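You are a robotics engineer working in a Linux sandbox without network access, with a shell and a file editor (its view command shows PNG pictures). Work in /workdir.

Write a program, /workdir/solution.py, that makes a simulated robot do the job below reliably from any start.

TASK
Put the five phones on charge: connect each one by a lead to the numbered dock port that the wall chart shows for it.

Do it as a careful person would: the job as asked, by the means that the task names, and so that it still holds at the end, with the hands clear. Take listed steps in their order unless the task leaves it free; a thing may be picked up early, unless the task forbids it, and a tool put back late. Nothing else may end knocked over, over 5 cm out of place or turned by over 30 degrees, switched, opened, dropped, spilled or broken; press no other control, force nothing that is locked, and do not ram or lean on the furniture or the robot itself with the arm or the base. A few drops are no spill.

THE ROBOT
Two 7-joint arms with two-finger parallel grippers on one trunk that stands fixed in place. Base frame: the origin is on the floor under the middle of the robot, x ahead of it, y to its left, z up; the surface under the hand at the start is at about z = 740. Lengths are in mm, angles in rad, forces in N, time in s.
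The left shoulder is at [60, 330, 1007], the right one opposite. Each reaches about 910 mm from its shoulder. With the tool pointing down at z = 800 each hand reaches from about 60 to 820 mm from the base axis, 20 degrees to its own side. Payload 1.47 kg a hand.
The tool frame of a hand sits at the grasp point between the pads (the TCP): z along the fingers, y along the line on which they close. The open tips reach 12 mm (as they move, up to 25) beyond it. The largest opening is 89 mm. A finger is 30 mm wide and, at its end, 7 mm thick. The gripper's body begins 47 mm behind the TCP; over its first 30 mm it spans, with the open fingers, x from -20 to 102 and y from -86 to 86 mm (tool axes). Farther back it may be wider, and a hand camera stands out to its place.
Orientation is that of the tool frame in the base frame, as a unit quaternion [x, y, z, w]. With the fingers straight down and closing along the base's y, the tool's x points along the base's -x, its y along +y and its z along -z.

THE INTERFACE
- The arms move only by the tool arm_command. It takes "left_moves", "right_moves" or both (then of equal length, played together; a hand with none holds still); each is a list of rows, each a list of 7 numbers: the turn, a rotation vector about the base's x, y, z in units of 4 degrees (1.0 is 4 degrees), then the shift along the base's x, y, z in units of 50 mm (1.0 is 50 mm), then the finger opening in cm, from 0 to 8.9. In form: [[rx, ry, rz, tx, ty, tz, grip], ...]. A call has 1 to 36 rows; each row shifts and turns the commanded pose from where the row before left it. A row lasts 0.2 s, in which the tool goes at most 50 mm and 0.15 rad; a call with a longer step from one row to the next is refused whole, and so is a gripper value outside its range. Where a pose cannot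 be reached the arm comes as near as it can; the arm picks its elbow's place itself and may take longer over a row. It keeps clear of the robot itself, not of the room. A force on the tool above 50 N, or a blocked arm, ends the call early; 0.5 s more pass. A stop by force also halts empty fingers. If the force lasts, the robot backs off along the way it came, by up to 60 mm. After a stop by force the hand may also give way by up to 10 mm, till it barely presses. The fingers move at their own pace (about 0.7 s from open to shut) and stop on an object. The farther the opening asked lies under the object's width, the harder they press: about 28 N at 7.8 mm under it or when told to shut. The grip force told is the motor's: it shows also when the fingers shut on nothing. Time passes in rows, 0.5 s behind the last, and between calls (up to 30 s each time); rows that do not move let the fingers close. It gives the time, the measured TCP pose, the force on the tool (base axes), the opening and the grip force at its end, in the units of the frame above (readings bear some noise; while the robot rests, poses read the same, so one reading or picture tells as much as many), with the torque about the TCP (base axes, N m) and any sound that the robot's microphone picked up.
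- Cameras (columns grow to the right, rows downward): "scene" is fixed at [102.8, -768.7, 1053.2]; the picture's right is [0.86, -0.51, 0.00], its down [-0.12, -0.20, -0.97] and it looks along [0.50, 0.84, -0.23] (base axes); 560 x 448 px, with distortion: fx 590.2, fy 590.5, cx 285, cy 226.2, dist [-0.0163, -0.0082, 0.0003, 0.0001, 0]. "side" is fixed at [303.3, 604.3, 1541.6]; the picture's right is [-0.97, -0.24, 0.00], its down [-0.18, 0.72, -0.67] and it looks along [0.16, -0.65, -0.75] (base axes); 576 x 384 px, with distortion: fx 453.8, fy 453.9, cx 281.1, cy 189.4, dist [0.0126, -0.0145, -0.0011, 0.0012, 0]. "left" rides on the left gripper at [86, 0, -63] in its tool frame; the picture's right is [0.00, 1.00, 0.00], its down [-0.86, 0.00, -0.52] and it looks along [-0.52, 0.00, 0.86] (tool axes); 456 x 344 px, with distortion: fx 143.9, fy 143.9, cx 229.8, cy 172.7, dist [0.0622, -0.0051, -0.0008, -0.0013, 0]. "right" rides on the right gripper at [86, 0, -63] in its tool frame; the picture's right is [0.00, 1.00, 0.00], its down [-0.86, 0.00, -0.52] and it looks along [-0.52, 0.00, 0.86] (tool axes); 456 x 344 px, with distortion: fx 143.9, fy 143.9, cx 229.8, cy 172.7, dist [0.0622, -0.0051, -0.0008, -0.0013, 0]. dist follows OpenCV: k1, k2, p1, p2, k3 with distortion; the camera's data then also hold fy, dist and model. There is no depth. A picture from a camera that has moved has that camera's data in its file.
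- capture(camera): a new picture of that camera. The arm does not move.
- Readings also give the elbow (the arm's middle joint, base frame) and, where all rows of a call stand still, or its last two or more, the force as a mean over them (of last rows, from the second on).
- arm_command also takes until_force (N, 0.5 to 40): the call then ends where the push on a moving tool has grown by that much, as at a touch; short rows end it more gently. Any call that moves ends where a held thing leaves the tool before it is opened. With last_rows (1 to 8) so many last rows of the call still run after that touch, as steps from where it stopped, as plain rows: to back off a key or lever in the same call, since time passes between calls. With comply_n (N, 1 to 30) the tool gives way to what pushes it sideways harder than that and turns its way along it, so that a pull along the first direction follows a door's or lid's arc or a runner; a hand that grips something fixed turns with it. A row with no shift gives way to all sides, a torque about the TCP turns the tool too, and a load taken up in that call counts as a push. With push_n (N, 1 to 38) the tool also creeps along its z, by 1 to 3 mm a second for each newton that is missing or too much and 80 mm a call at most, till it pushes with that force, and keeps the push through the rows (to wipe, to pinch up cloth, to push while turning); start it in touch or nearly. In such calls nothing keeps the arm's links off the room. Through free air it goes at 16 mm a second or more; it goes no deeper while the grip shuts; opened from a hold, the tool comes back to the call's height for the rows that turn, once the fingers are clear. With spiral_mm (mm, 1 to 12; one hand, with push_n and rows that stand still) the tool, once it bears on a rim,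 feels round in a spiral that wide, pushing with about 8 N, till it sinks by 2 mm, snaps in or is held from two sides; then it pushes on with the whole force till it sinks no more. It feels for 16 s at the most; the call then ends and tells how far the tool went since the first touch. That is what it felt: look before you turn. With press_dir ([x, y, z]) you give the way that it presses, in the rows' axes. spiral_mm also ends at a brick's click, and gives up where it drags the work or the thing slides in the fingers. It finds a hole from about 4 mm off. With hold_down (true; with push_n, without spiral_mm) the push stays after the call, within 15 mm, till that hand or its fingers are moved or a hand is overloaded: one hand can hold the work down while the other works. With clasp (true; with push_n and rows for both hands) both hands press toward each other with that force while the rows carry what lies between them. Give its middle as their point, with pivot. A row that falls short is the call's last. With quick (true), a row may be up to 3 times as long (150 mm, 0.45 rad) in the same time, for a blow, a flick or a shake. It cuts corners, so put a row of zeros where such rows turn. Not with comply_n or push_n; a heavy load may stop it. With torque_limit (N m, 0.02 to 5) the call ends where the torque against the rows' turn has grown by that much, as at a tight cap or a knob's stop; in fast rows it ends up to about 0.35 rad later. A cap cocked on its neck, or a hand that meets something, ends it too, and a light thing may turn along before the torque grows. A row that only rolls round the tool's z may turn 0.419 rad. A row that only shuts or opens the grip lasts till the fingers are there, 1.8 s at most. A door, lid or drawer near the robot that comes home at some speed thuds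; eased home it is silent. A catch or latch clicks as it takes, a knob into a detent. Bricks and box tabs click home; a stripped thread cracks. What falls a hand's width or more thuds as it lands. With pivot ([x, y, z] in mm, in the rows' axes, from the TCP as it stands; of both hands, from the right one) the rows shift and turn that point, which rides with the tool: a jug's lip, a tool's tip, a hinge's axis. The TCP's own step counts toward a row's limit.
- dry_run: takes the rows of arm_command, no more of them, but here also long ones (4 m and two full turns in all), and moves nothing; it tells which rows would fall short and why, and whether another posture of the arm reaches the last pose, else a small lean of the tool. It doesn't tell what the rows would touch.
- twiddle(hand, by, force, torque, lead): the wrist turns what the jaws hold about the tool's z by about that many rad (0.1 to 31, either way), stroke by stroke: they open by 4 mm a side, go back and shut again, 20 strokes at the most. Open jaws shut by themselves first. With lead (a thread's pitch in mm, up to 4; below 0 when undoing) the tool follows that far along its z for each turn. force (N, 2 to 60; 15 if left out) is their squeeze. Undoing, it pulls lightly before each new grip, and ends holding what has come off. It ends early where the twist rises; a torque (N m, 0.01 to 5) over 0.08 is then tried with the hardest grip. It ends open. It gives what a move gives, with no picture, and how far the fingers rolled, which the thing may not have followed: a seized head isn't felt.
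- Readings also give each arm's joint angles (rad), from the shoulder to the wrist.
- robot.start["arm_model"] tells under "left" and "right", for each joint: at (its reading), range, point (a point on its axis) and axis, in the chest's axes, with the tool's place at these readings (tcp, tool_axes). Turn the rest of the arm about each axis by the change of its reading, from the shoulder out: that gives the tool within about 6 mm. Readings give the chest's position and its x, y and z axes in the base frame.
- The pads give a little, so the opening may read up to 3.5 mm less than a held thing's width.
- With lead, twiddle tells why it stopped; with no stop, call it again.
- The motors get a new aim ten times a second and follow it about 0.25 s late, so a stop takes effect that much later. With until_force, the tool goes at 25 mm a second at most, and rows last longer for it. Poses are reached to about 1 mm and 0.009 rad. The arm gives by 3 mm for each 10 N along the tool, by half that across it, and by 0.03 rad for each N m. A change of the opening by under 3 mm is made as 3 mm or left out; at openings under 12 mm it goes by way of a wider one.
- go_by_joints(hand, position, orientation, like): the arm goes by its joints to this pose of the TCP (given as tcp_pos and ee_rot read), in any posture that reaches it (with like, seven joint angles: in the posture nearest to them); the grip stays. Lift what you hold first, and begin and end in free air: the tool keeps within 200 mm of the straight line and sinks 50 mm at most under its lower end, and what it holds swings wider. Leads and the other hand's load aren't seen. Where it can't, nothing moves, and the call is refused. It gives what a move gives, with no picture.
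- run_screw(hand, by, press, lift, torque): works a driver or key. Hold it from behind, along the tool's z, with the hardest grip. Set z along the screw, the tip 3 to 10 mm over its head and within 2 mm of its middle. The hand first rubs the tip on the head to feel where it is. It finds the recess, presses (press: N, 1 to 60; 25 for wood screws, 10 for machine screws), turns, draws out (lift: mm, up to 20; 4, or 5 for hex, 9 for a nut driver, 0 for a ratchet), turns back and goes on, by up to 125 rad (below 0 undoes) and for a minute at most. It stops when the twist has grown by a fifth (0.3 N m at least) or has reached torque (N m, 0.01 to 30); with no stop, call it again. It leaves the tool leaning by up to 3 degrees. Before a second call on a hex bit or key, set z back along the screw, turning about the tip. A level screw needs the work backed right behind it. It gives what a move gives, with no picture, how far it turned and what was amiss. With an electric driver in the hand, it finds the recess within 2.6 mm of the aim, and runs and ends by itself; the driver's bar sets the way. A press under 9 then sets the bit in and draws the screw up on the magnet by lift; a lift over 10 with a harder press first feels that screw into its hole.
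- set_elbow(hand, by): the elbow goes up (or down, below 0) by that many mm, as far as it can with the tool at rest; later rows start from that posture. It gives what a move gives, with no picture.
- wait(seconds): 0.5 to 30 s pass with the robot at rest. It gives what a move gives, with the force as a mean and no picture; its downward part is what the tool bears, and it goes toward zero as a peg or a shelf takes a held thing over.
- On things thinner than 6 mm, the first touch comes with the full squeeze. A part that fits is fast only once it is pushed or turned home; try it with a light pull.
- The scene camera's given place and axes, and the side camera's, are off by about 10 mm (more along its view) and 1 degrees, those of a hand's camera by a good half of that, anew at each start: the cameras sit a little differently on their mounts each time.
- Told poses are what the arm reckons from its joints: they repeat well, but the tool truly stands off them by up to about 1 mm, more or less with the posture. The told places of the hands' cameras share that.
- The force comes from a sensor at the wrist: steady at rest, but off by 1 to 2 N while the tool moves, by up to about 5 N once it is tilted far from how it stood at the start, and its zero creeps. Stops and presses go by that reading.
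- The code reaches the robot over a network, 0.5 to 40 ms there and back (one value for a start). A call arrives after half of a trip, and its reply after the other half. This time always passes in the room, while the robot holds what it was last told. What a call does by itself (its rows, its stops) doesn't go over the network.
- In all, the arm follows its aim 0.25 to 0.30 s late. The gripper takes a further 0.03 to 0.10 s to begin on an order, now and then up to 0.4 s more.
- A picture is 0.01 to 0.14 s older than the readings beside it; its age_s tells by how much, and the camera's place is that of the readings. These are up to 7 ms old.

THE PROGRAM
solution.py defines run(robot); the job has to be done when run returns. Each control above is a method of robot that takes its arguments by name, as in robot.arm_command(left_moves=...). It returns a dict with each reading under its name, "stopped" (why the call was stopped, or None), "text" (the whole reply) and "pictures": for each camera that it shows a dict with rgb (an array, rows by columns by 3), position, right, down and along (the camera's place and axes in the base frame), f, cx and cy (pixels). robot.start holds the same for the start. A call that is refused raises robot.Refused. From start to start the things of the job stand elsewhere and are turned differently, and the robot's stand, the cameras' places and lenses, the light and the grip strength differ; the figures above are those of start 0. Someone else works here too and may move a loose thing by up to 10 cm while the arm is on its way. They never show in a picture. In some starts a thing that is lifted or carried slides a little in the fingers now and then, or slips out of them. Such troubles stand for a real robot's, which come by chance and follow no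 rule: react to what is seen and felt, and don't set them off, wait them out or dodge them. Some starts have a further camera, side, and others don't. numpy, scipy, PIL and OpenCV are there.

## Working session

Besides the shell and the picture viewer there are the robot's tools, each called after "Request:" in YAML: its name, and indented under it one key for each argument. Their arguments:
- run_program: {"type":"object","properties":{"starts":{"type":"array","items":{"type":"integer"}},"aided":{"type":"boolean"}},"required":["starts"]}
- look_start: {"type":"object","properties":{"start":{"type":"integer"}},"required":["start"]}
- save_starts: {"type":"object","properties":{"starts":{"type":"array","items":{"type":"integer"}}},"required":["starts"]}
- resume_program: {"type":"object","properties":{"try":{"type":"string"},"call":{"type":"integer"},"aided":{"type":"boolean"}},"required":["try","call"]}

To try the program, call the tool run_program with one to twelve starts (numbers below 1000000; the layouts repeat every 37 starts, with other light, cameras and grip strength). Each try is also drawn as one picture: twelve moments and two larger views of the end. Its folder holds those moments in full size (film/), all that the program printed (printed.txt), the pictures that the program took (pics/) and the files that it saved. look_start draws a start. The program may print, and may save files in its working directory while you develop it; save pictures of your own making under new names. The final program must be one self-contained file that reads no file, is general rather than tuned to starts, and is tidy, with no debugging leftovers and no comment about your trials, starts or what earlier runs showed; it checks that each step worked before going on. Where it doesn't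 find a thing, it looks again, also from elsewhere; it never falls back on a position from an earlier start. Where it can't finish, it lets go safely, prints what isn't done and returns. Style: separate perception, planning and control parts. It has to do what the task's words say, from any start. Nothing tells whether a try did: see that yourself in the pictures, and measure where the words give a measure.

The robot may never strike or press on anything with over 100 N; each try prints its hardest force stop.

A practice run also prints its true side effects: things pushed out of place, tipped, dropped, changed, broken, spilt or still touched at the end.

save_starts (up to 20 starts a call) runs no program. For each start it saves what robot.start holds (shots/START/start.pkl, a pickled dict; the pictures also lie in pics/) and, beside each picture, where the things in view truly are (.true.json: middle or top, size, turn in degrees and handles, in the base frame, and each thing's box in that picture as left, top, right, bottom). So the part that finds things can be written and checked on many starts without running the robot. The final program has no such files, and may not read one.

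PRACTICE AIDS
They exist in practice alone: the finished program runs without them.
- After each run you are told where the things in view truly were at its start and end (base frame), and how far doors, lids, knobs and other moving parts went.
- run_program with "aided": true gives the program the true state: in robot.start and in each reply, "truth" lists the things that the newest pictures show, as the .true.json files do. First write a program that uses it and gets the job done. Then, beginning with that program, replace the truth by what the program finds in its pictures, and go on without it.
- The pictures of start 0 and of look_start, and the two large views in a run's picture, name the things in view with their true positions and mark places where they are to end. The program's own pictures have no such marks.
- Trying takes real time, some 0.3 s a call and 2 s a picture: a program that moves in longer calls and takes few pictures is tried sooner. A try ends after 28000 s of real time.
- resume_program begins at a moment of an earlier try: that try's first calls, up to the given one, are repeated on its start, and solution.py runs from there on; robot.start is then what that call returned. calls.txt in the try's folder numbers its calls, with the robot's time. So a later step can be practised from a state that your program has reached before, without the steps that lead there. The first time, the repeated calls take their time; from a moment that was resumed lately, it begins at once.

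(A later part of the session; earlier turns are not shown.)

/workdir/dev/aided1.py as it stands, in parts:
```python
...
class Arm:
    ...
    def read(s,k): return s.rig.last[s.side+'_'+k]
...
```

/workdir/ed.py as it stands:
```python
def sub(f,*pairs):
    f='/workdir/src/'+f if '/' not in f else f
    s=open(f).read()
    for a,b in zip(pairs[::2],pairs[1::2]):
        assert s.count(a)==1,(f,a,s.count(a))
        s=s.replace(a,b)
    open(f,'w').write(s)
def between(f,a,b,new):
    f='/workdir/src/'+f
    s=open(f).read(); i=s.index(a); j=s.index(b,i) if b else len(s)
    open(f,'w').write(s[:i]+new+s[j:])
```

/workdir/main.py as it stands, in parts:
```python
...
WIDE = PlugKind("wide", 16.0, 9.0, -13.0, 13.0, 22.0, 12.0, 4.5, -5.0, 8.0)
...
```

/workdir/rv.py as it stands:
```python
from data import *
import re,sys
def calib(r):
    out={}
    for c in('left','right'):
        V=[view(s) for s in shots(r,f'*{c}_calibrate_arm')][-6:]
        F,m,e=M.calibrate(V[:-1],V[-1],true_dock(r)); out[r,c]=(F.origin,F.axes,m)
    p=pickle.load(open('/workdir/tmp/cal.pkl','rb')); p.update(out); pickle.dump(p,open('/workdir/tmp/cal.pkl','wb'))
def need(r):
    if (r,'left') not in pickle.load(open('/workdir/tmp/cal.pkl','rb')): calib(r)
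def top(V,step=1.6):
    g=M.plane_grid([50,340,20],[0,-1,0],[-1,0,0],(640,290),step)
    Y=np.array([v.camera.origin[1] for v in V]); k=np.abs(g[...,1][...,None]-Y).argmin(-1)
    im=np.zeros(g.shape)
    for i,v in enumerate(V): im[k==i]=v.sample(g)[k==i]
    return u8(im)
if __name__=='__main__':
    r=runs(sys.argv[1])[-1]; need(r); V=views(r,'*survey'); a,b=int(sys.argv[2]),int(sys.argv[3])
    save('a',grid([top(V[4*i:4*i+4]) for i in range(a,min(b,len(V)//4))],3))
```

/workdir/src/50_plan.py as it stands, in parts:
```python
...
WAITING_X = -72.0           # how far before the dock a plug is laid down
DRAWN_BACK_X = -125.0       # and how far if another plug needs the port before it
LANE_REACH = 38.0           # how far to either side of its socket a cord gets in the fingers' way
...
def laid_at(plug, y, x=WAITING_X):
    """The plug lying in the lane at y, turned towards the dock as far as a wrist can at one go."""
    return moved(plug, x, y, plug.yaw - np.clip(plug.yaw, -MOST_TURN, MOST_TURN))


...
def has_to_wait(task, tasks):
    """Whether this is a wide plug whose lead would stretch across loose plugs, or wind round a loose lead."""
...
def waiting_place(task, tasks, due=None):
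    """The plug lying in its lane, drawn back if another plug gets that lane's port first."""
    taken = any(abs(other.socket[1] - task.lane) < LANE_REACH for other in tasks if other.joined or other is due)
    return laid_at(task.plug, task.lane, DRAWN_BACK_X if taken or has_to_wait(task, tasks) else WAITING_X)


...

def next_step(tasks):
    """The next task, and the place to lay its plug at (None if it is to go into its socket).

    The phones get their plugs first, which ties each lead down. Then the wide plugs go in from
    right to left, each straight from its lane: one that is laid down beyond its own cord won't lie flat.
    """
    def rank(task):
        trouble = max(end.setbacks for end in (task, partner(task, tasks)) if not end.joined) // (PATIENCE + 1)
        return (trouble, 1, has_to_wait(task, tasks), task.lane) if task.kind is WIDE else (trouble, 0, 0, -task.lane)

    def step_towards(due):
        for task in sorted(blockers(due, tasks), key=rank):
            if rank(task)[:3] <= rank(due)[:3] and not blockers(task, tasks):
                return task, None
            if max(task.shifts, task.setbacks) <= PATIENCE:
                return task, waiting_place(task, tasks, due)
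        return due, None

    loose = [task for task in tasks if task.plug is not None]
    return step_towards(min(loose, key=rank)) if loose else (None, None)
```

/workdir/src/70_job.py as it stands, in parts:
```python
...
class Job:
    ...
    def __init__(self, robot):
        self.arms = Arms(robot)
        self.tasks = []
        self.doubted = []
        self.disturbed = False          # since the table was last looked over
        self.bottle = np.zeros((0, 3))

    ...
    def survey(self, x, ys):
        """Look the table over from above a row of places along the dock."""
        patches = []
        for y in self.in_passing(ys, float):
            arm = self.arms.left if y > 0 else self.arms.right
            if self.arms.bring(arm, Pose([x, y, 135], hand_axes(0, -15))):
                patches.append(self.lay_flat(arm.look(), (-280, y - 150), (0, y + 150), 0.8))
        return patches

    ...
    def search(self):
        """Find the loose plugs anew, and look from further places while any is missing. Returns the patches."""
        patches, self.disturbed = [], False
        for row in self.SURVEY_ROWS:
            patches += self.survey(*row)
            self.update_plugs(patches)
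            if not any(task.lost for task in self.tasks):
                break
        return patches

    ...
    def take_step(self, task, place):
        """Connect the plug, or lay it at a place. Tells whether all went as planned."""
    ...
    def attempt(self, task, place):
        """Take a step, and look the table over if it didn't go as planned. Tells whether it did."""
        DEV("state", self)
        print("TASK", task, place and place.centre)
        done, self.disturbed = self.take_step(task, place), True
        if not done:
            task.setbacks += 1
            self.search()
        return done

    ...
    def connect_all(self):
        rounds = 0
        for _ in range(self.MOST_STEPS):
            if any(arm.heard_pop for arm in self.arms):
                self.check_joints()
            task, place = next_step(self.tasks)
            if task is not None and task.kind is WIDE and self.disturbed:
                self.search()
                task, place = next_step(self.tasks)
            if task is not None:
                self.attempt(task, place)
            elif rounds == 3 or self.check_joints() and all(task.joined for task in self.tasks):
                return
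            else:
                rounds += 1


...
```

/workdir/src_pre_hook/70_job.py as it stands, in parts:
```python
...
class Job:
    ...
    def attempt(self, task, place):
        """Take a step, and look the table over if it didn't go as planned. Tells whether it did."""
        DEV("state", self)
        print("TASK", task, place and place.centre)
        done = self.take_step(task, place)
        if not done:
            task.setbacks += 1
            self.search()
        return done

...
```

```bash
cd /workdir && cat mk.py ed.py sm.py && ls dev runs && cat dev/wrap.py dev/dbg.py
```

```text
import glob,sys
def source(): return ''.join(open(f).read() for f in sorted(glob.glob('/workdir/src/*.py')))
open('/workdir/main.py','w').write(source())
if len(sys.argv)>1:
    open('/workdir/solution.py','w').write(source()+''.join(open(f'/workdir/dev/{a}.py').read() for a in sys.argv[1:] if a!='final'))
def sub(f,*pairs):
    f='/workdir/src/'+f if '/' not in f else f
    s=open(f).read()
    for a,b in zip(pairs[::2],pairs[1::2]):
        assert s.count(a)==1,(f,a,s.count(a))
        s=s.replace(a,b)
    open(f,'w').write(s)
def between(f,a,b,new):
    f='/workdir/src/'+f
    s=open(f).read(); i=s.index(a); j=s.index(b,i) if b else len(s)
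    open(f,'w').write(s[:i]+new+s[j:])
import sys,glob,re
V='-v' in sys.argv
for d in sorted(glob.glob('/workdir/runs/'+sys.argv[1])):
    print('==',d.split('/')[-1]); recs=['']; 
    for l in open(d+'/log.txt'):
        l=l.rstrip()
        if l.startswith('   #'):
            m=re.match(r'\s+#(\d+) shot (\d+) \w+ (\w+)',l)
            if m and m[3]=='inspect': recs[-1]+=f' #{m[2]}'
            if m and m[3]=='survey' and not re.search(r'S\d+$',recs[-1]): recs[-1]+=f' S{m[2]}'
            if re.search('pop|passed its limit|out of reach|left the|thud|block',l) and not l.startswith('   #2 '): recs[-1]+=' !!'+l.split()[0]+' '+re.sub(r'.* q (\[.*?\]|\S+) ','',l)[:40]
            continue
        if l.startswith(('dock','cal','chart','HELD','JOINT')) and not V: continue
        if l.startswith('STATE') and '-s' not in sys.argv:
            w=[x for x in l[6:].split(' | ') if '?' in x]
            if w: recs[-1]+=' MISSING '+' '.join(w)
            continue
        l=re.sub(r"(\w\w)\w+ lead's (\w)\w+ plug into (phone . from the left|port .)",lambda m:m[1]+m[2].upper() if l.startswith(('TASK','Not','PRESS')) else '',l)
        l=re.sub(r'\s+',' ',l).replace('[ ','[').replace(' ]',']').replace('. ',' ').replace('.]',']').replace('[740.0, 749.0]','').replace('[740.0, 748.0]','').replace('INSPECT True','I').replace('crowding','c').replace('width','w').replace('None','')
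        l=re.sub(r'run \[-?0 -?0\]','',l).replace(' c 0 ',' '); l=re.sub(r'(\S) 0\]( |$)',r'\1]\2',l) if 'RELAY' in l or 'TASK' in l else l
        l=re.sub(r'err \[(\S+) (\S+)\] (\S+)',lambda m:m[0] if max(abs(float(m[1])),abs(float(m[2])))>2.6 or abs(float(m[3]))>4 else '',l)
        l=re.sub(r'(\[| )(-?\d+)\.\d( -?\d+)(\.\d)?\]',r'\1\2\3]',l) if l.startswith(('I ','TASK','RELAY')) else l
        if l.startswith(('TASK','TANGLE','STATE','REAL','Stop','Trace')): recs.append(l.replace('TASK ',''))
        else: recs[-1]+=' '+l
    out=''
    for r in recs:
        r=re.sub(r'\s+',' ',r).strip()
        plain=re.fullmatch(r'(\w\w\w) (\[[^\]]*\] )?#(\d+) I \[[^\]]*\] (-?\d+) [\d.]+ (RELAY to (\[[^\]]*\])|GRIP) rest [01]\.\d w [\d.]+( c \d)?( SEATED \(0, 0\) \[[^\]]*\])?( S\d+)?',r)
        if plain and '-a' not in sys.argv and (plain[6] or plain[8]): out+=' '+(plain[1].lower()+(plain[6] if not re.match(r'\[-72 ',plain[6]) else '') if plain[6] else plain[1])+'#'+plain[3]+(plain[9] or '')
        else:
            if out: print(out)
            out=''; print(r)
    if out: print(out)
dev:
__pycache__
aided1.py
collect.py
dbg.py
exp.py
surv.py
wrap.py

runs:
003_start0
004_start0
005_start0
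006_start0
007_start0
008_start0
009_start0
009_start7
010_start10
011_start58
011_start61
011_start63
011_start68
011_start69
011_start71
012_start0
012_start11
012_start18
012_start3
013_start0
013_start11
013_start18
013_start3
014_start1
014_start2
014_start21
014_start32
015_start10
015_start2
015_start21
015_start22
015_start24
015_start26
016_start10
016_start21
016_start24
016_start26
017_start10
017_start21
017_start31
017_start34
018_start34
019_start100
019_start101
019_start105
019_start108
019_start80
019_start84
019_start88
019_start94
019_start95
019_start96
020_start10
020_start101
020_start21
020_start34
021_start0
021_start10
021_start101
021_start2
021_start24
021_start26
022_start0
022_start10
022_start101
022_start2


# ---- development recorder
import sys as _sys, pickle as _pickle, traceback as _tb, time as _time
class _Rec:
    def __init__(s, robot):
        s.r = robot; s.start = robot.start; s.Refused = robot.Refused; s.n = 0; s.calls = 0; s.last = robot.start; s.tag = ''; s.truth = {}
        for t in robot.start.get('truth') or []: s.truth[t['name']] = t
    def __getattr__(s, name):
        f = getattr(s.r, name)
        def call(**k):
            try: r = f(**k)
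            except s.Refused as e:
                print('   REFUSED', name, str(e)[:300]); raise
            s.calls += 1
            for t in r.get('truth') or []: s.truth[t['name']] = t
            if name == 'capture':
                s.n += 1; c = k['camera']
                tag = s.tag or _sys._getframe(2).f_code.co_name
                _pickle.dump(dict(pic=r['pictures'][c], truth=r.get('truth'), state={a: b for a, b in s.last.items() if a not in ('pictures', 'text', 'truth')}, cam=c, tag=tag), open(f'shot_{s.n:03d}_{c}_{tag}.pkl', 'wb'))
                print(f'   #{s.calls} shot {s.n} {c} {tag}')
            elif name == 'dry_run': print('   dry', r['text'][:200])
            else:
                s.last = r; h = k.get('hand') or ('left' if 'left_moves' in k else 'right')
                R = Rotation.from_quat(r[h + '_ee_rot']).as_matrix() @ np.diag([-1., 1, -1])
                ex = [l for l in r['text'].split('\n') if l and not l.startswith(('left_', 'right_', 'chest', 'time_s', 'right joints', 'left joints', 'stops so far'))]
                ex = ['TOUCH' if 'changed by as much' in l else l for l in ex]
                print(f"   #{s.calls} {name[:3]} {h[0]} t{r['time_s']:.0f}", r[h + '_tcp_pos'], Rotation.from_matrix(R).as_euler('ZYX', degrees=True).round(1).tolist(), 'F', r.get(h + '_mean force', r[h + '_contact_force']), 'w', r[h + '_width'], 'q', np.round(r[h + '_joint angles'], 1).tolist() if name != 'arm_command' else round(r[h + '_joint angles'][6], 1), ' | '.join(ex)[:160])
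            return r
        return call
_run = globals().get('run')
def run(robot):
    _sys.stdout = open('log.txt', 'w', buffering=1); t0 = _time.time()
    try: (globals().get('dev_run') or _run)(_Rec(robot))
    except Exception: _tb.print_exc(file=_sys.stdout)
    print('REAL', round(_time.time() - t0), 'cpu', round(_time.process_time()))

np.set_printoptions(suppress=True, linewidth=200, precision=1)
def _true(arm, task):
    t = arm.robot.truth.get(f'{task.kind.name} {task.lead.name} plug')
    return t and (arm.frame.inner(t['centre']), float(wrap(t['yaw'] + 90)), t['tilt'], t['foot_top_z'])
def DEV(what, *a):
    if what == 'state':
        job = a[0]; arm = job.arms.left; out = []
        for t in job.tasks:
            tr = _true(arm, t); n = t.lead.name[:2] + t.kind.name[0].upper()
            if t.joined: continue
            if t.plug is None: out.append(f'{n} ?{tr and tr[0]}'); continue
            bad = tr and (np.linalg.norm(tr[0][:2] - t.plug.centre[:2]) > 5 or abs(wrap(tr[1] - t.plug.yaw)) > 12)
            out.append(f'{n} {t.plug.centre[0]:.0f},{t.plug.centre[1]:.0f},{t.plug.yaw:.0f}' + ''.join('<' + l.name[:2] for l in t.under) + (f' WRONG{tr[:2]}' if bad else ''))
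        print('STATE', ' | '.join(out))
        if sum(t.setbacks for t in job.tasks) >= 4: raise GiveUp('dev abort')
    elif what == 'tangle':
        print('TANGLE', *[f'{u.name[:2]}/{l.name[:2]}' for l in a[0] for u in a[0][l]], *[f'{p.name[:2]}&{q.name[:2]}={k:.1f}' for (p, q), k in a[1].items() if k and LEADS.index(p) < LEADS.index(q)])
    elif what == 'after':
        job = a[0]; arm = job.arms.left if job.arms.right.parked else job.arms.right; arm.robot.tag = what; arm.look(); arm.robot.tag = ''
    elif what == 'inspect':
        arm, t, patch = a; tr = _true(arm, t); p = t.plug
        print('INSPECT', patch is not None, p.centre[:2], round(p.yaw), 'EDGE' * p.on_edge, round(p.fit, 2), 'err', *((p.pose.inner(tr[0])[:2], round(wrap(tr[1] - p.yaw)), tr[3]) if tr else ()))
    elif what in ('pre',):
        arm, t = a; arm.robot.tag = what; arm.look(); arm.robot.tag = ''; tr = _true(arm, t)
        if tr: print('HELD', what, arm.pose.inner(tr[0]), tr[1:])
```

```bash
cd /workdir && cp -r src src_phones_first && cat > e1.py <<'EOF'
from ed import *
old=open('/workdir/src_pre_hook/50_plan.py').read()
between('50_plan.py','def next_step(',None,old[old.index('def next_step('):])
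sub('50_plan.py','''    taken = any(abs(other.socket[1] - task.lane) < LANE_REACH for other in tasks if other.joined or other is due)
    return laid_at(task.plug, task.lane, DRAWN_BACK_X if taken or has_to_wait(task, tasks) else WAITING_X)''',
'''    earlier = [other for other in tasks
               if other is not task and (other.joined or other is due or has_to_wait(task, tasks))]
    taken = any(abs(other.socket[1] - task.lane) < LANE_REACH for other in earlier)
    return laid_at(task.plug, task.lane, DRAWN_BACK_X if taken else WAITING_X)''')
sub('70_job.py','''            if task is not None and task.kind is WIDE and self.disturbed:
                self.search()
                task, place = next_step(self.tasks)
''','',
'''        self.disturbed = False          # since the table was last looked over
''','',
'patches, self.disturbed = [], False','patches = []',
'done, self.disturbed = self.take_step(task, place), True','done = self.take_step(task, place)')
EOF
python e1.py && python mk.py dbg wrap && cat t_plan.py && python sm.py '022*' | head -120
```

```text
from data import *
import glob,time
bays=[M.Bay(None,0,w) for w in (9,9.2,9.7,8.7,4.1)]
nm=lambda x:x.lead.name[:2]+x.kind.name[0].upper()
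def sim(n,plugs,above):
    T=M.plan_tasks(bays,[1,3,0,4,2],plugs); t0=time.time()
    for x in T: x.under=above[x.lead]
    rel=' '.join(f'{u.name[:2]}/{l.name[:2]}' for l in above for u in above[l])
    for x in T: x.plug=[p for p in plugs if p.lead is x.lead and p.kind is x.kind][0]
    out=[]
    while True:
        x,pl=M.next_to_spread(T)
        if x is None: break
        cr=M.crossed(x,pl,T); sq=M.squeeze(x,pl,T)
        for o in cr: o.under|={x.lead}-{o.lead}
        x.shifts+=1; out.append(nm(x).lower()+(f'@{pl.centre[0]:.0f},{pl.centre[1]:.0f}' if pl.centre[1]!=x.lane else '')+''.join('/'+nm(o)+'!!!'*(o.lead in x.under) for o in cr)+(f'~{sq:.0f}' if sq>3 else '')); x.plug=pl
    out.append('|')
    for x in T: x.shifts=0
    for i in range(30):
        x,pl=M.next_step(T)
        if x is None: break
        out.append(nm(x) if pl is None else nm(x).lower()+f'{pl.centre[0]:.0f},{pl.centre[1]:.0f}')
        if pl is None: x.joined=True; x.plug=None
        else: x.plug=pl; x.shifts+=1
    print(n,rel,f'[{len(out)-1} {time.time()-t0:.0f}s]',*out)
L={l.name:l for l in M.LEADS}; K={k.name:k for k in (M.WIDE,M.SLIM,M.ROUND)}
for f in sorted(glob.glob('tmp/lay_*.pkl')):
    plugs,A=pickle.load(open(f,'rb'))
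    for p in plugs: p.lead=L[p.lead.name]; p.kind=K[p.kind.name]
    sim(int(f.split('start')[1][:-4])%37,plugs,{L[l.name]:{L[u.name] for u in A[l]} for l in A})
== 022_start0
S16
TANGLE wh/bl wh&bl=1.0
 puw#24 pus#25 piw#26 pis#27 grw#28 grr#29 whw#30 whs#31 blw[-125 208]#32 bls#33 S34
TANGLE wh/bl wh&bl=1.0
 blw[-77 220.1]#42 whs[-57 190.1]#43 blw[-147 187]#44 whs#45 blw[-125 208]#46 S47
TANGLE
 whS#55
blS #57 I [-108 158] 9 0.83 GRIP rest 0.4 w 12.9 SEATED (0, 1.4) [6.2 0.1 0.4]
 puS#59 piS#61 grR#63 S65 piW#69 S71 grW#75 S77
blW [-125 208] #81 I [-97 234] 42 0.88 RELAY to [-115 200] rest 0.9 w 16.1 run [-40 -0.4] S82
 puW#86 S88
blW #92 I [-71 243] 22 0.84 S93
blW #97 I [-72 243] 22 0.88 S98
blW #102 I [-72 243.3] 23 0.87 S103
 whW#107 S109
blW #113 I [-71 243] 24 0.42 GRIP rest 0.5 w 16.1 run [-59.9 -1.1] !!#624 heard: pop | TOUCH S114
Stopped: dev abort. Not done: blW.
REAL 1307 cpu 58
== 022_start10
S16
TANGLE wh/bl pu/pi wh&bl=-1.5 pu&pi=-0.5
whS [-72 188.2] #24 I [-137 152] -1 0.89 RELAY to [-62 196.2] rest 1.1 w 12.2 run [18]
whW [-72 312] #25 I [-133 203] -14 0.93 [740.0, 751.0] RELAY to [-125 243.5] CORD [-229 211.6] rest 1.1 w 2.7 S26
piS [-72 -52] #30 I [-111 -22] 15 0.86 RELAY to [-72 -52] rest 0.8 w 12.2 run [-38 0]
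 grw#31 puw[-135 89.6]#32 pus[-88 62]#33 grr#34
blS [-98 149] #35 I [-93 108] -24 0.88 RELAY to [-108 141] rest 1.0 w 12.2 run [18 -0]
piW [-72 0] #36 I [-124 30] 12 0.87 S37
 puw#41
blS [-98 149] #42 I [-106 141] -2 0.8
blS [-98 149] #43 I [-107 141] -2 0.8
blS [-98 149] #44 I [-106 141] -2 0.8
whW [-72 312] #45 I [-124 237] -5 0.9 [740.0, 750.0] RELAY to [-72 312] rest 1.2 w 16.0
 whs#46 blw[-115 204]#47
piW [-72 0] #48 I [-124 30] 13 0.86 RELAY to [-72 0] rest 1.0 w 16.0 c 1 run [-40 0.6] S49
TANGLE wh/bl wh&bl=-1.0
 whs[-87 235.9]#57 blw[-47 269.9]#58
whS [-87 285] #59 #60 I [-58 251] -17 0.9 RELAY to [-103 237] rest 1.2 w 12.2 c 24 run [36]
blW [-125 208] #61 #62 I [-94 258] 19 0.86 [739.0, 751.0] RELAY to [-125 204] rest 0.9 w 16.0 run [24 -0]
whS [-72 260] #63 I [-105 227] -9 0.89 RELAY to [-72 260] rest 1.3 w 12.2 run [-24]
 bls#64 S65 blw[-115 208]#69 S70
TANGLE wh/bl
 whS#78 blS#80
puS #82 I [-74 59] 17 0.75 GRIP rest 1.2 w 12.2 SEATED (0, 1.4) [6.9 0.6 -0.4]
 piS#84 grR#86 S88 piW#92 S94 grW#98 S100
blW [-125 208] #104 I [-75 219] -2 0.69 RELAY to [-125 200] rest 1.1 w 16.0 c 1 run [18 -0] S105
 blw[-165 200]#109 S110 puW#114 S116
blW #120 I [-133 198] -55 0.76 RELAY to [-115 196] FLIP rest 1.1 w 16.3 run [-52 -0.3] S121 !!#704 left hand out of reach, approached as fa !!#705 left hand out of reach, approached as fa S122
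blW #125 I [-95 195] -13 0.79 GRIP rest 1.1 w 16.0 run [12 0] SEATED (0, 0) [5.9 0.3 0.4] S127
 whW#131
REAL 1777 cpu 79
== 022_start101
S16
TANGLE bl/wh gr/pi wh&bl=-1.0 pi&gr=0.5
grW [-72 -138.3] #24 I [-151 -154] 10 0.81 RELAY to [-62 -142.3] rest 0.8 w 15.9 run [-32 -0]
whW [-125 312] #25 I [-95 248] 35 0.93 RELAY to [-125 312] FLIP rest 0.5 w 15.9
 whs#26
blW [-98 206] #27 I [-111 159] 2 0.78 [740.0, 750.0] RELAY to [-88 206] rest 0.7 w 15.9
 bls#28 puw#29 pus#30 piw[-125 0]#31
piS [-72 -52] #32 I [-66 -112.4] 24 0.86 RELAY to [-72 -52] rest 0.8 w 12.6 run [12]
 grw#33 grr#34
whW [-125 312] #35 I [-107 290] 35 0.94 RELAY to [-125 312] FLIP rest 0.6 w 15.9 S36
TANGLE bl/wh gr/pi wh&bl=-1.0
 whs[-87 243.9]#44 blw[-57 285.9]#45
whS [-87 285] #46 I [-80 245] 23 0.91 !!#261 left hand out of reach, approached as fa RELAY to [-117 289] FLIP rest 0.9 w 12.6
 blw[-125 208]#47
whS [-72 260] #48 I [-121 280.5] 36 0.91 RELAY to [-72 260] rest 2.0 w 12.6
whW [-72 312] #49 I [-127 311] 18 0.92 RELAY to [-72 312] FLIP rest 0.6 w 15.9 S50
TANGLE wh/bl gr/pi
 whS#58 blS#60 puS#62 piS#64 grR#66 S68
piW [-125 0] #72 I [-95 35] 28 0.59 RELAY to [-115 -20] CORD [-184 -31] rest 0.9 w 1.9 c 3 S73
 grW#77 S79
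piW #83 I [-131 20] 34 0.45 GRIP rest 1.0 w 15.9 c 5 S84
piW #88 I [-88 7] 25 0.68 RELAY to [-155 -48] rest 1.0 w 15.9 run [-87 5] S89
piW #98 I [-144 -42.3] 25 0.69 [739.0, 751.0] GRIP rest 0.8 w 3.0 run [-85.6 -12.7] S99
blW [-125 208] #103 I [-80 216] -16 0.8 RELAY to [-115 172] rest 0.8 w 16.3 run [6] S104
 blw[-115 180]#113 S114
puW #118 I [-49 59] 62 EDGE 0.75 err [-0 0] 90 [739.0, 759.0] RELAY to [-72 99.8] CORD [-65 26] rest 1.4 w 2.2 S119
Stopped: dev abort. Not done: whW. Not done: blW. Not done: puW. Not done: piW.
REAL 1490 cpu 69
== 022_start2
S16
TANGLE bl/wh pi/pu wh&bl=-1.0 pu&pi=-1.0
whW [-125 312] #24 I [-75 264] 12 0.96 RELAY to [-125 312] FLIP rest 0.5 w 15.8
 whs#25 blw[-125 208]#26 bls#27 piw#28 pis#29 grw#30 grr#31 pus#32 puw#33 S34
TANGLE bl/wh pi/pu wh&bl=-1.0 pu&pi=-1.0
 whs[-77 243.9]#42
blW [-57 257.9] #43 I [-119 209] -2 0.91 [740.0, 750.0] RELAY to [-57 281.9] rest 0.7 w 15.8
 whs[-77 305]#44
blW [-125 208] #45 I [-57 280] 8 0.89 RELAY to [-125 208] rest 0.8 w 15.8 c 11
 whs#46
whW [-72 312] #47 I [-113 321] 11 0.94 RELAY to [-72 312] FLIP rest 0.7 w 15.8 S48 !!#282 left hand out of reach, approached as fa !!#283 left hand out of reach, approached as fa S49
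TANGLE pi/pu pu&pi=-1.0
 pus[-87 31.9]#56 piw[-47 65.9]#57 pus[-147 65]#58 piw#59 pus#60 S61
TANGLE
 whS#69 blS#71 puS#73 piS#75 grR#77 S79 piW#83 S85 grW#89 S91
blW [-125 208] #95 I [-86 233] 33 0.88 RELAY to [-115 200] rest 0.6 w 15.8 run [-18] S96
puW #100 I [-83 121] 13 0.85 RELAY to [-72 100] rest 7.2 w 0.0 c 1 run [30] S101
puW #105 I [-73 125] 20 0.85 RELAY to [-78 84] CORD [-160 83] rest 0.7 w 2.2 c 10 S106
puW #110 I [-86 120] 23 0.73 RELAY to [-62 84] rest 0.9 w 15.8 run [-43 -1] S111
puW #115 I [-55 84] 3 0.8 RELAY to [-122 100] CORD [-123 77] rest 0.7 w 2.5 S116
 whW#120 S122
blW #126 I [-117 201.4] -114 0.54 err [-0 -0] -180 S127
Stopped: dev abort. Not done: blW. Not done: puW.
REAL 1482 cpu 69
```

Request:
run_program:
  starts: [0,2,10,101]
  aided: true

```text
start 0: the program ran to its end; ended at 995 s after 579 calls; force stops 0; side effects: none; picture: runs/023_start0/film.png
truly, at the start (base frame, mm): white charging lead middle [311.0, 241.0, 743.0]; wide white plug middle [423.0, 270.0, 744.0], turned -85.0 degrees; slim white plug middle [426.0, 218.0, 744.0], turned -97.0 degrees; black charging lead middle [311.0, 187.0, 743.0]; wide black plug middle [427.0, 170.0, 744.0], turned -106.0 degrees; slim black plug middle [407.0, 120.0, 744.0], turned -110.0 degrees; purple charging lead middle [302.0, 41.0, 742.0]; wide purple plug middle [419.0, 25.0, 744.0], turned -111.0 degrees; slim purple plug middle [399.0, -26.0, 744.0], turned -111.0 degrees; pink charging lead middle [334.0, -109.0, 742.0]; wide pink plug middle [447.0, -76.0, 744.0], turned -87.0 degrees; slim pink plug middle [450.0, -130.0, 744.0], turned -87.0 degrees; grey charging lead middle [267.0, -177.0, 742.0]; wide grey plug middle [383.0, -153.0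, 744.0], turned -91.0 degrees; round grey plug middle [385.0, -207.0, 744.0], turned -91.0 degrees; yellow cased phone middle [560.0, -167.0, 789.0], turned -90.0 degrees
truly, at the end (base frame, mm): white charging lead middle [392.0, 174.0, 759.0]; wide white plug middle [484.0, 93.0, 760.0], turned -90.0 degrees; slim white plug middle [487.0, 249.0, 789.0], turned -88.0 degrees; black charging lead middle [420.0, -2.0, 757.0]; wide black plug middle [484.0, -115.0, 760.0], turned -90.0 degrees; slim black plug middle [488.0, 145.0, 789.0], turned -90.0 degrees; purple charging lead middle [378.0, 115.0, 757.0]; wide purple plug middle [484.0, 197.0, 760.0], turned -90.0 degrees; slim purple plug middle [488.0, 41.0, 789.0], turned -90.0 degrees; pink charging lead middle [393.0, -119.0, 757.0]; wide pink plug middle [484.0, -218.0, 760.0], turned -91.0 degrees; slim pink plug middle [488.0, -63.0, 789.0], turned -90.0 degrees; grey charging lead middle [384.0, -111.0, 753.0]; wide grey plug middle [484.0, -11.0, 759.0], turned -90.0 degrees; round grey plug middle [491.0, -167.0, 789.0], turned -90.0 degrees; swab tube middle [262.0, 483.0, 780.0], turned -90.0 degrees

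start 2: the program ran to its end; ended at 1260 s after 726 calls; force stops 0; side effects: none; picture: runs/023_start2/film.png
truly, at the start (base frame, mm): white charging lead middle [310.0, 102.0, 743.0]; wide white plug middle [422.0, 154.0, 744.0], turned -77.0 degrees; slim white plug middle [421.0, 99.0, 744.0], turned -81.0 degrees; black charging lead middle [272.0, 35.0, 743.0]; wide black plug middle [389.0, 37.0, 744.0], turned -100.0 degrees; slim black plug middle [379.0, -16.0, 744.0], turned -105.0 degrees; purple charging lead middle [336.0, -72.0, 743.0]; wide purple plug middle [444.0, -26.0, 744.0], turned -76.0 degrees; slim purple plug middle [453.0, -80.0, 744.0], turned -80.0 degrees; pink charging lead middle [273.0, -130.0, 743.0]; wide pink plug middle [382.0, -155.0, 745.0], turned -124.0 degrees; slim pink plug middle [367.0, -210.0, 744.0], turned -117.0 degrees; grey charging lead middle [257.0, -275.0, 742.0]; wide grey plug middle [375.0, -263.0, 744.0], turned -97.0 degrees; round grey plug middle [372.0, -317.0, 744.0], turned -97.0 degrees; yellow cased phone middle [560.0, -267.0, 789.0], turned -90.0 degrees
truly, at the end (base frame, mm): white charging lead middle [393.0, 74.0, 760.0]; wide white plug middle [484.0, -7.0, 760.0], turned -90.0 degrees; slim white plug middle [488.0, 149.0, 789.0], turned -89.0 degrees; black charging lead middle [414.0, -83.0, 763.0]; wide black plug middle [484.0, -215.0, 760.0], turned -90.0 degrees; slim black plug middle [488.0, 45.0, 789.0], turned -90.0 degrees; purple charging lead middle [378.0, 14.0, 757.0]; wide purple plug middle [484.0, 97.0, 760.0], turned -90.0 degrees; slim purple plug middle [488.0, -59.0, 789.0], turned -90.0 degrees; pink charging lead middle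 [392.0, -220.0, 758.0]; wide pink plug middle [484.0, -319.0, 760.0], turned -91.0 degrees; slim pink plug middle [488.0, -163.0, 789.0], turned -90.0 degrees; grey charging lead middle [384.0, -212.0, 754.0]; wide grey plug middle [483.0, -111.0, 760.0], turned -89.0 degrees; round grey plug middle [492.0, -267.0, 789.0], turned -90.0 degrees; white caddy middle [447.0, 367.0, 753.0], turned -90.0 degrees

start 10: the program ran to its end; ended at 1296 s after 734 calls; force stops 0; side effects: none; picture: runs/023_start10/film.png
truly, at the start (base frame, mm): white charging lead middle [348.0, 118.0, 743.0]; wide white plug middle [463.0, 141.0, 745.0], turned -91.0 degrees; slim white plug middle [461.0, 92.0, 744.0], turned -91.0 degrees; black charging lead middle [416.0, 121.0, 743.0]; wide black plug middle [530.0, 96.0, 744.0], turned -113.0 degrees; slim black plug middle [508.0, 46.0, 744.0], turned -115.0 degrees; purple charging lead middle [436.0, -43.0, 743.0]; wide purple plug middle [536.0, -15.0, 744.0], turned -68.0 degrees; slim purple plug middle [556.0, -65.0, 744.0], turned -68.0 degrees; pink charging lead middle [367.0, -84.0, 742.0]; wide pink plug middle [473.0, -31.0, 744.0], turned -77.0 degrees; slim pink plug middle [485.0, -84.0, 744.0], turned -77.0 degrees; grey charging lead middle [371.0, -303.0, 742.0]; wide grey plug middle [445.0, -212.0, 744.0], turned -53.0 degrees; round grey plug middle [482.0, -253.0, 744.0], turned -53.0 degrees; screen spray middle [362.0, 267.0, 793.0], turned -90.0 degrees
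truly, at the end (base frame, mm): white charging lead middle [461.0, 89.0, 752.0]; wide white plug middle [455.0, 190.0, 748.0], turned 151.0 degrees; slim white plug middle [501.0, 167.0, 746.0], turned 98.0 degrees; black charging lead middle [519.0, -25.0, 764.0]; wide black plug middle [583.0, -164.0, 760.0], turned -94.0 degrees; slim black plug middle [587.0, 94.0, 788.0], turned -87.0 degrees; purple charging lead middle [485.0, 93.0, 754.0]; wide purple plug middle [583.0, 148.0, 759.0], turned -93.0 degrees; slim purple plug middle [588.0, -9.0, 789.0], turned -91.0 degrees; pink charging lead middle [495.0, -189.0, 755.0]; wide pink plug middle [584.0, -268.0, 760.0], turned -91.0 degrees; slim pink plug middle [588.0, -113.0, 788.0], turned -90.0 degrees; grey charging lead middle [479.0, -141.0, 755.0]; wide grey plug middle [584.0, -61.0, 760.0], turned -90.0 degrees; round grey plug middle [592.0, -217.0, 789.0], turned -90.0 degrees; swab tube middle [362.0, 433.0, 780.0], turned -90.0 degrees

start 101: the program ran to its end; ended at 1137 s after 662 calls; force stops 1, the hardest at 50 N; side effects: none; picture: runs/023_start101/film.png
truly, at the start (base frame, mm): white charging lead middle [376.0, 148.0, 743.0]; wide white plug middle [453.0, 238.0, 744.0], turned -54.0 degrees; slim white plug middle [483.0, 193.0, 744.0], turned -54.0 degrees; black charging lead middle [349.0, 65.0, 743.0]; wide black plug middle [436.0, 144.0, 745.0], turned -61.0 degrees; slim black plug middle [461.0, 97.0, 744.0], turned -62.0 degrees; purple charging lead middle [363.0, -12.0, 742.0]; wide purple plug middle [474.0, 28.0, 744.0], turned -84.0 degrees; slim purple plug middle [480.0, -26.0, 744.0], turned -84.0 degrees; pink charging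 lead middle [363.0, -165.0, 742.0]; wide pink plug middle [447.0, -83.0, 744.0], turned -62.0 degrees; slim pink plug middle [475.0, -129.0, 744.0], turned -56.0 degrees; grey charging lead middle [285.0, -205.0, 742.0]; wide grey plug middle [395.0, -165.0, 744.0], turned -79.0 degrees; round grey plug middle [406.0, -209.0, 744.0], turned -76.0 degrees; screen spray middle [312.0, 317.0, 793.0], turned -90.0 degrees
truly, at the end (base frame, mm): white charging lead middle [442.0, 174.0, 760.0]; wide white plug middle [534.0, 93.0, 760.0], turned -90.0 degrees; slim white plug middle [536.0, 249.0, 789.0], turned -89.0 degrees; black charging lead middle [462.0, 15.0, 764.0]; wide black plug middle [534.0, -115.0, 760.0], turned -90.0 degrees; slim black plug middle [537.0, 144.0, 788.0], turned -87.0 degrees; purple charging lead middle [427.0, 114.0, 758.0]; wide purple plug middle [532.0, 197.0, 760.0], turned -90.0 degrees; slim purple plug middle [538.0, 41.0, 789.0], turned -90.0 degrees; pink charging lead middle [445.0, -128.0, 757.0]; wide pink plug middle [534.0, -219.0, 760.0], turned -91.0 degrees; slim pink plug middle [538.0, -63.0, 789.0], turned -90.0 degrees; grey charging lead middle [435.0, -113.0, 754.0]; wide grey plug middle [534.0, -11.0, 760.0], turned -89.0 degrees; round grey plug middle [542.0, -167.0, 789.0], turned -90.0 degrees; swab tube middle [312.0, 483.0, 780.0], turned -90.0 degrees
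```

```bash
cd /workdir && python sm.py '023*'
```

```text
== 023_start0
S16
TANGLE wh/bl wh&bl=1.0
 puw#24 pus#25 piw#26 pis#27 grw#28 grr#29 whw#30 whs#31 blw[-125 208]#32 bls#33 S34
TANGLE wh/bl wh&bl=1.0
 blw[-77 220.1]#42 whs[-117 194.1]#43 blw[-77 183]#44
whS [-72 260] #45 I [-116 194] -2 0.96 S46
whS [-72 260] #50 I [-116 194] -2 0.94 S51
whS [-72 260] #55 I [-116 194] -2 0.94 S56
whS [-72 260] #60 I [-116 194] -2 0.94 !!#300 stopped in row 2 (left hand): the held t RELAY to [-125 234.6] rest 3.0 w 12.4 c 113 run [-46 0]
blW [-125 208.2] #61 #62 I [-80 217.9] -4 0.82 RELAY to [-125 204.2] rest 0.6 w 16.1 S63
TANGLE
 grR#71 piS#73 piW#75 grW#77 puS#79 blS#81 puW#83
blW #85 I [-113 225] 16 0.82 RELAY to [-155 208] rest 0.7 w 16.1 run [-35 -4]
 blW#86 whS#88 whW#90
REAL 1061 cpu 51
== 023_start10
S16
TANGLE wh/bl pu/pi wh&bl=-1.5 pu&pi=-0.5
whS [-72 188.5] #24 I [-137 152] -2 0.89 RELAY to [-62 196.5] rest 1.1 w 12.2 run [18 -0]
whW [-72 312] #25 I [-134 203.9] -14 0.93 [740.0, 751.0] RELAY to [-125 243.9] CORD [-229 212.2] rest 1.3 w 2.7 S26
piS [-72 -52] #30 I [-111 -22] 15 0.87 RELAY to [-72 -52] rest 0.8 w 12.2 run [-38 1]
 grw#31 puw[-135 89.7]#32 pus[-88 65]#33 grr#34
blS [-98 149] #35 I [-93 108] -23 0.89 RELAY to [-108 141] rest 1.2 w 12.2 run [18 -0]
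piW [-72 0] #36 I [-123 29] 11 0.85 RELAY to [-125 0] rest 1.0 w 16.0 c 38 run [48]
 puw[-62 112]#37 pus#38
blS [-98 148] #39 I [-107 140] -2 0.75 RELAY to [-118 156] rest 1.3 w 12.2 c 9 run [12]
whW [-72 312] #40 I [-124 235] -6 0.9 [740.0, 750.0] RELAY to [-72 312] rest 1.2 w 16.0
 whs#41 blw[-125 208]#42 S43 blw[-125 212]#47 S48
TANGLE wh/bl wh&bl=-1.0
 whs[-87 239.9]#56 blw[-47 273.9]#57
whS [-87 285] #58 #59 I [-53 252] -13 0.94 RELAY to [-107 289] FLIP rest 1.2 w 12.2 c 2 run [30]
blW [-125 208] #60 #61 I [-77 300] 20 0.88 [738.0, 757.0] RELAY to [-165 236] rest 1.4 w 16.3 run [36]
whS [-72 260] #62 I [-111 283] 10 0.91 RELAY to [-72 260] rest 1.4 w 12.2 run [-34 -0]
blW [-125 208] #63 I [-146 227] 9 0.73 [739.0, 753.0] RELAY to [-125 208] rest 1.3 w 16.0
 bls#64
whW [-72 312] #65 I [-94 307] 19 0.91 RELAY to [-72 312] rest 1.4 w 16.0 S66 !!#423 left hand out of reach, approached as fa !!#424 left hand out of reach, approached as fa S67
TANGLE wh/bl
 grR#74 piS#76 grW#78
piW #80 #81 I [-96 25] 34 0.87 GRIP rest 0.9 w 16.0 c 3 SEATED (0, 0) [8.6 0.1 0.4]
puS #83 I [-72 51] 2 0.78 GRIP rest 1.1 w 12.2 SEATED (0, 1.4) [6.6 0.2 -0]
 blS#85
blW [-125 208] #87 #88 I [-52 216.2] 50 0.88 [739.0, 752.0] RELAY to [-112 220] CORD [-75 187] rest 1.4 w 2.4 S89
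blW [-125 208] #93 I [-83 246] 20 0.81 [739.0, 752.0] RELAY to [-125 208] rest 1.2 w 16.0
 puW#94
blW #96 #97 I [-93 233] 27 0.85 [740.0, 750.0] GRIP rest 1.3 w 16.0 run [36 0] SEATED (0, 0) [5.7 0.3 -0.2]
whS #99 #100 I [-107 194] 86 0.5 err [28 -10] 171 [738.0, 755.0] RELAY to [-145 234] rest 1.5 w 2.7 c 29 run [-18 -0] S101
whS #105 I [-149 194] 12 0.8 err [1 0] -180 [739.0, 754.0] RELAY to [-72 260] rest 1.0 w 10.9 run [30 -0]
whS #106 #107 I [-96 227] 7 EDGE 0.93 err [0 0] -179 [740.0, 753.0] S108
whS #112 I [-96 227] 7 EDGE 0.93 err [0 0] -179 [740.0, 753.0] S113
Stopped: dev abort. Not done: whS. Not done: whW.
REAL 1683 cpu 68
== 023_start101
S16
TANGLE bl/wh gr/pi wh&bl=-1.0 pi&gr=0.5
grW [-72 -142.5] #24 I [-152 -155] 10 0.81 RELAY to [-62 -142.5] rest 1.2 w 15.9 run [-32 -0] !!#67 stopped in row 8 (right hand): the force
 whw#25 whs[-62 248]#26
blW [-98 207] #27 #28 I [-112 189] 19 0.8 [740.0, 751.0] RELAY to [-88 187] rest 1.0 w 15.9 run [12 -0]
 bls#29 puw#30 pus#31 piw[-125 0]#32
piS [-72 -52] #33 I [-68 -115] 22 0.86 RELAY to [-72 -52] rest 1.0 w 12.6 run [18 -0]
 grw#34 grr#35 whw#36
blW [-98 197] #37 I [-89 186] 4 0.77 [740.0, 750.0]
blW [-98 198] #38 I [-90 186.1] 4 0.78 [740.0, 750.0]
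blW [-98 198] #39 I [-90 186] 4 0.79 [740.0, 750.0] S40
TANGLE bl/wh gr/pi wh&bl=-1.0
 whs[-87 231.9]#48 blw[-47 273.9]#49 whs[-97 281]#50 blw[-125 208]#51
whS [-72 260] #52 INSPECT False [-96.8 281.1] 0 0.9 err [-7.5 -5.9] 28 S53
whW [-72 315.7] #62 I [-105 292] 21 0.94 RELAY to [-72 319.7] rest 1.0 w 15.9 run [36 -0]
 whs#63 S64
TANGLE gr/pi
 grR#72 piS#74 grW#76
piW #78 #79 I [-98 37] 9 0.9 RELAY to [-115 4] CORD [-201 4] rest 0.8 w 1.9 S80
piW #84 I [-122 32.8] 20 0.91 RELAY to [-125 0] rest 1.1 w 5.5 run [-87 -0] S85
piW #89 I [-83 4] -15 0.88 RELAY to [-125 0] rest 1.2 w 15.9 run [-12]
piW #90 #91 I [-88 9] -14 0.87 GRIP rest 1.0 w 15.9 SEATED (0, 0) [7 -0.9 0.2]
 puS#93 blS#95 puW#97
blW #99 #100 I [-94 230] 29 0.81 GRIP rest 1.0 w 15.9 SEATED (0, 0) [6.7 -0.1 0.6]
 whS#102 whW#104
REAL 1336 cpu 64
== 023_start2
S16
TANGLE bl/wh pi/pu wh&bl=-1.0 pu&pi=-1.0
 whw#24 whs#25 blw[-125 204]#26 bls#27 piw#28 pis#29 grw#30 grr#31 pus#32 puw#33 S34
TANGLE bl/wh pi/pu wh&bl=-1.0 pu&pi=-1.0
 whs[-77 239.9]#42
blW [-57 257.9] #43 I [-119 208] -10 0.89 [740.0, 750.0] RELAY to [-47 277.9] rest 0.7 w 15.8 c 4
 whs[-147 241]#44 blw[-125 204]#45 whs#46 S47 bls#51 S52
TANGLE bl/wh pi/pu wh&bl=-1.0 pu&pi=-1.0
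 whs[-87 243.9]#60 blw[-47 277.9]#61
whS [-87 285] #62 I [-85 243] 2 0.94 !!#343 left hand out of reach, approached as fa RELAY to [-137 281] FLIP rest 0.8 w 12.2
 blw[-125 208]#63 whs#64 S65
TANGLE pi/pu pu&pi=-1.0
 pus[-87 31.9]#73 piw[-47 65.9]#74 pus[-147 65]#75 piw#76 pus#77 S78
TANGLE
 grR#86 piS#88 piW#90 grW#92 puS#94 blS#96
puW #98 #99 I [-78 117] 15 0.85 GRIP rest 0.7 w 15.8 SEATED (0, 0) [7.5 -0.1 0.1]
blW #101 #102 I [-96 232] 34 0.9 GRIP rest 0.9 w 15.8 SEATED (0, 0) [8.5 0.5 0.6]
 whS#104
whW #106 #107 I [-77 325] 19 0.94 GRIP rest 0.4 w 15.8 SEATED (0, 0) [7.5 -0 0.5]
REAL 1421 cpu 63
```

```bash
cd /workdir && cat t_top.py && python t_top.py 023_start10 67-70 89-92 101-104 108-111
```

```text
from rv import *
# usage: t_top.py run item...   item = shot number or a-b range (mosaic)
r=sys.argv[1]; need(r); ims=[]
for it in sys.argv[2:]:
    a,*b=it.split('-'); V=[v for n in range(int(a),int((b or [a])[0])+1) for v in views(r,f'{n:03d}_*')]
    if b:
        g=M.plane_grid([20,370,4],[0,-1,0],[-1,0,0],(640,320),1.0)
        k=np.argmin([np.linalg.norm(g-v.camera.origin,axis=-1)+1000*~v.shows(g) for v in V],0); im=np.zeros(g.shape)
        for i,v in enumerate(V): im[k==i]=v.sample(g)[k==i]
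    else:
        v,=V; y=v.camera.origin[1]
        im=v.sample(M.plane_grid([20,y+160,4],[0,-1,0],[-1,0,0],(320,320),1.0))
    im=np.ascontiguousarray(u8(im)); cv2.putText(im,it,(4,16),0,.6,(255,0,0),2); ims.append(im)
rows=[[]]
for im in ims:
    if sum(i.shape[1] for i in rows[-1])+im.shape[1]>1280: rows.append([])
    rows[-1].append(im)
out=np.zeros((320*len(rows),1280,3),np.uint8)
for i,row in enumerate(rows): x=np.hstack(row); out[320*i:320*i+320,:x.shape[1]]=x
save('a',out)
```

View /workdir/tmp/a.png

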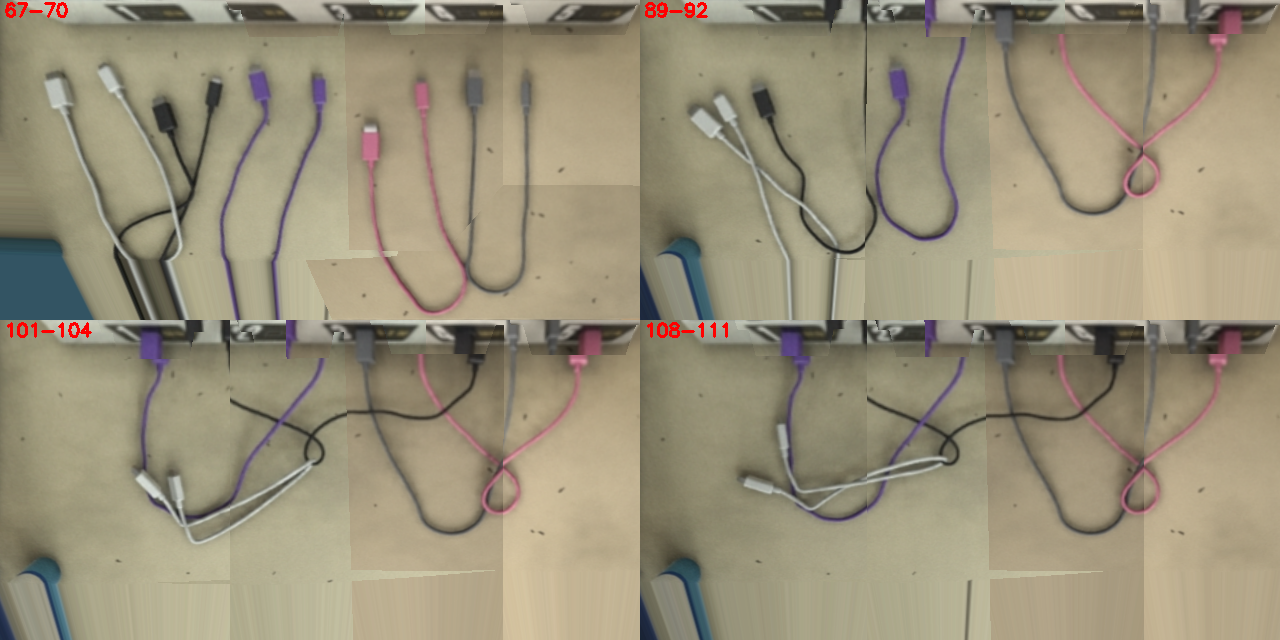

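```bash
cd /workdir && sed -i 's/>= 4: raise GiveUp/>= 9: raise GiveUp/' dev/dbg.py && python mk.py dbg wrap
```

```text
(no output)
```

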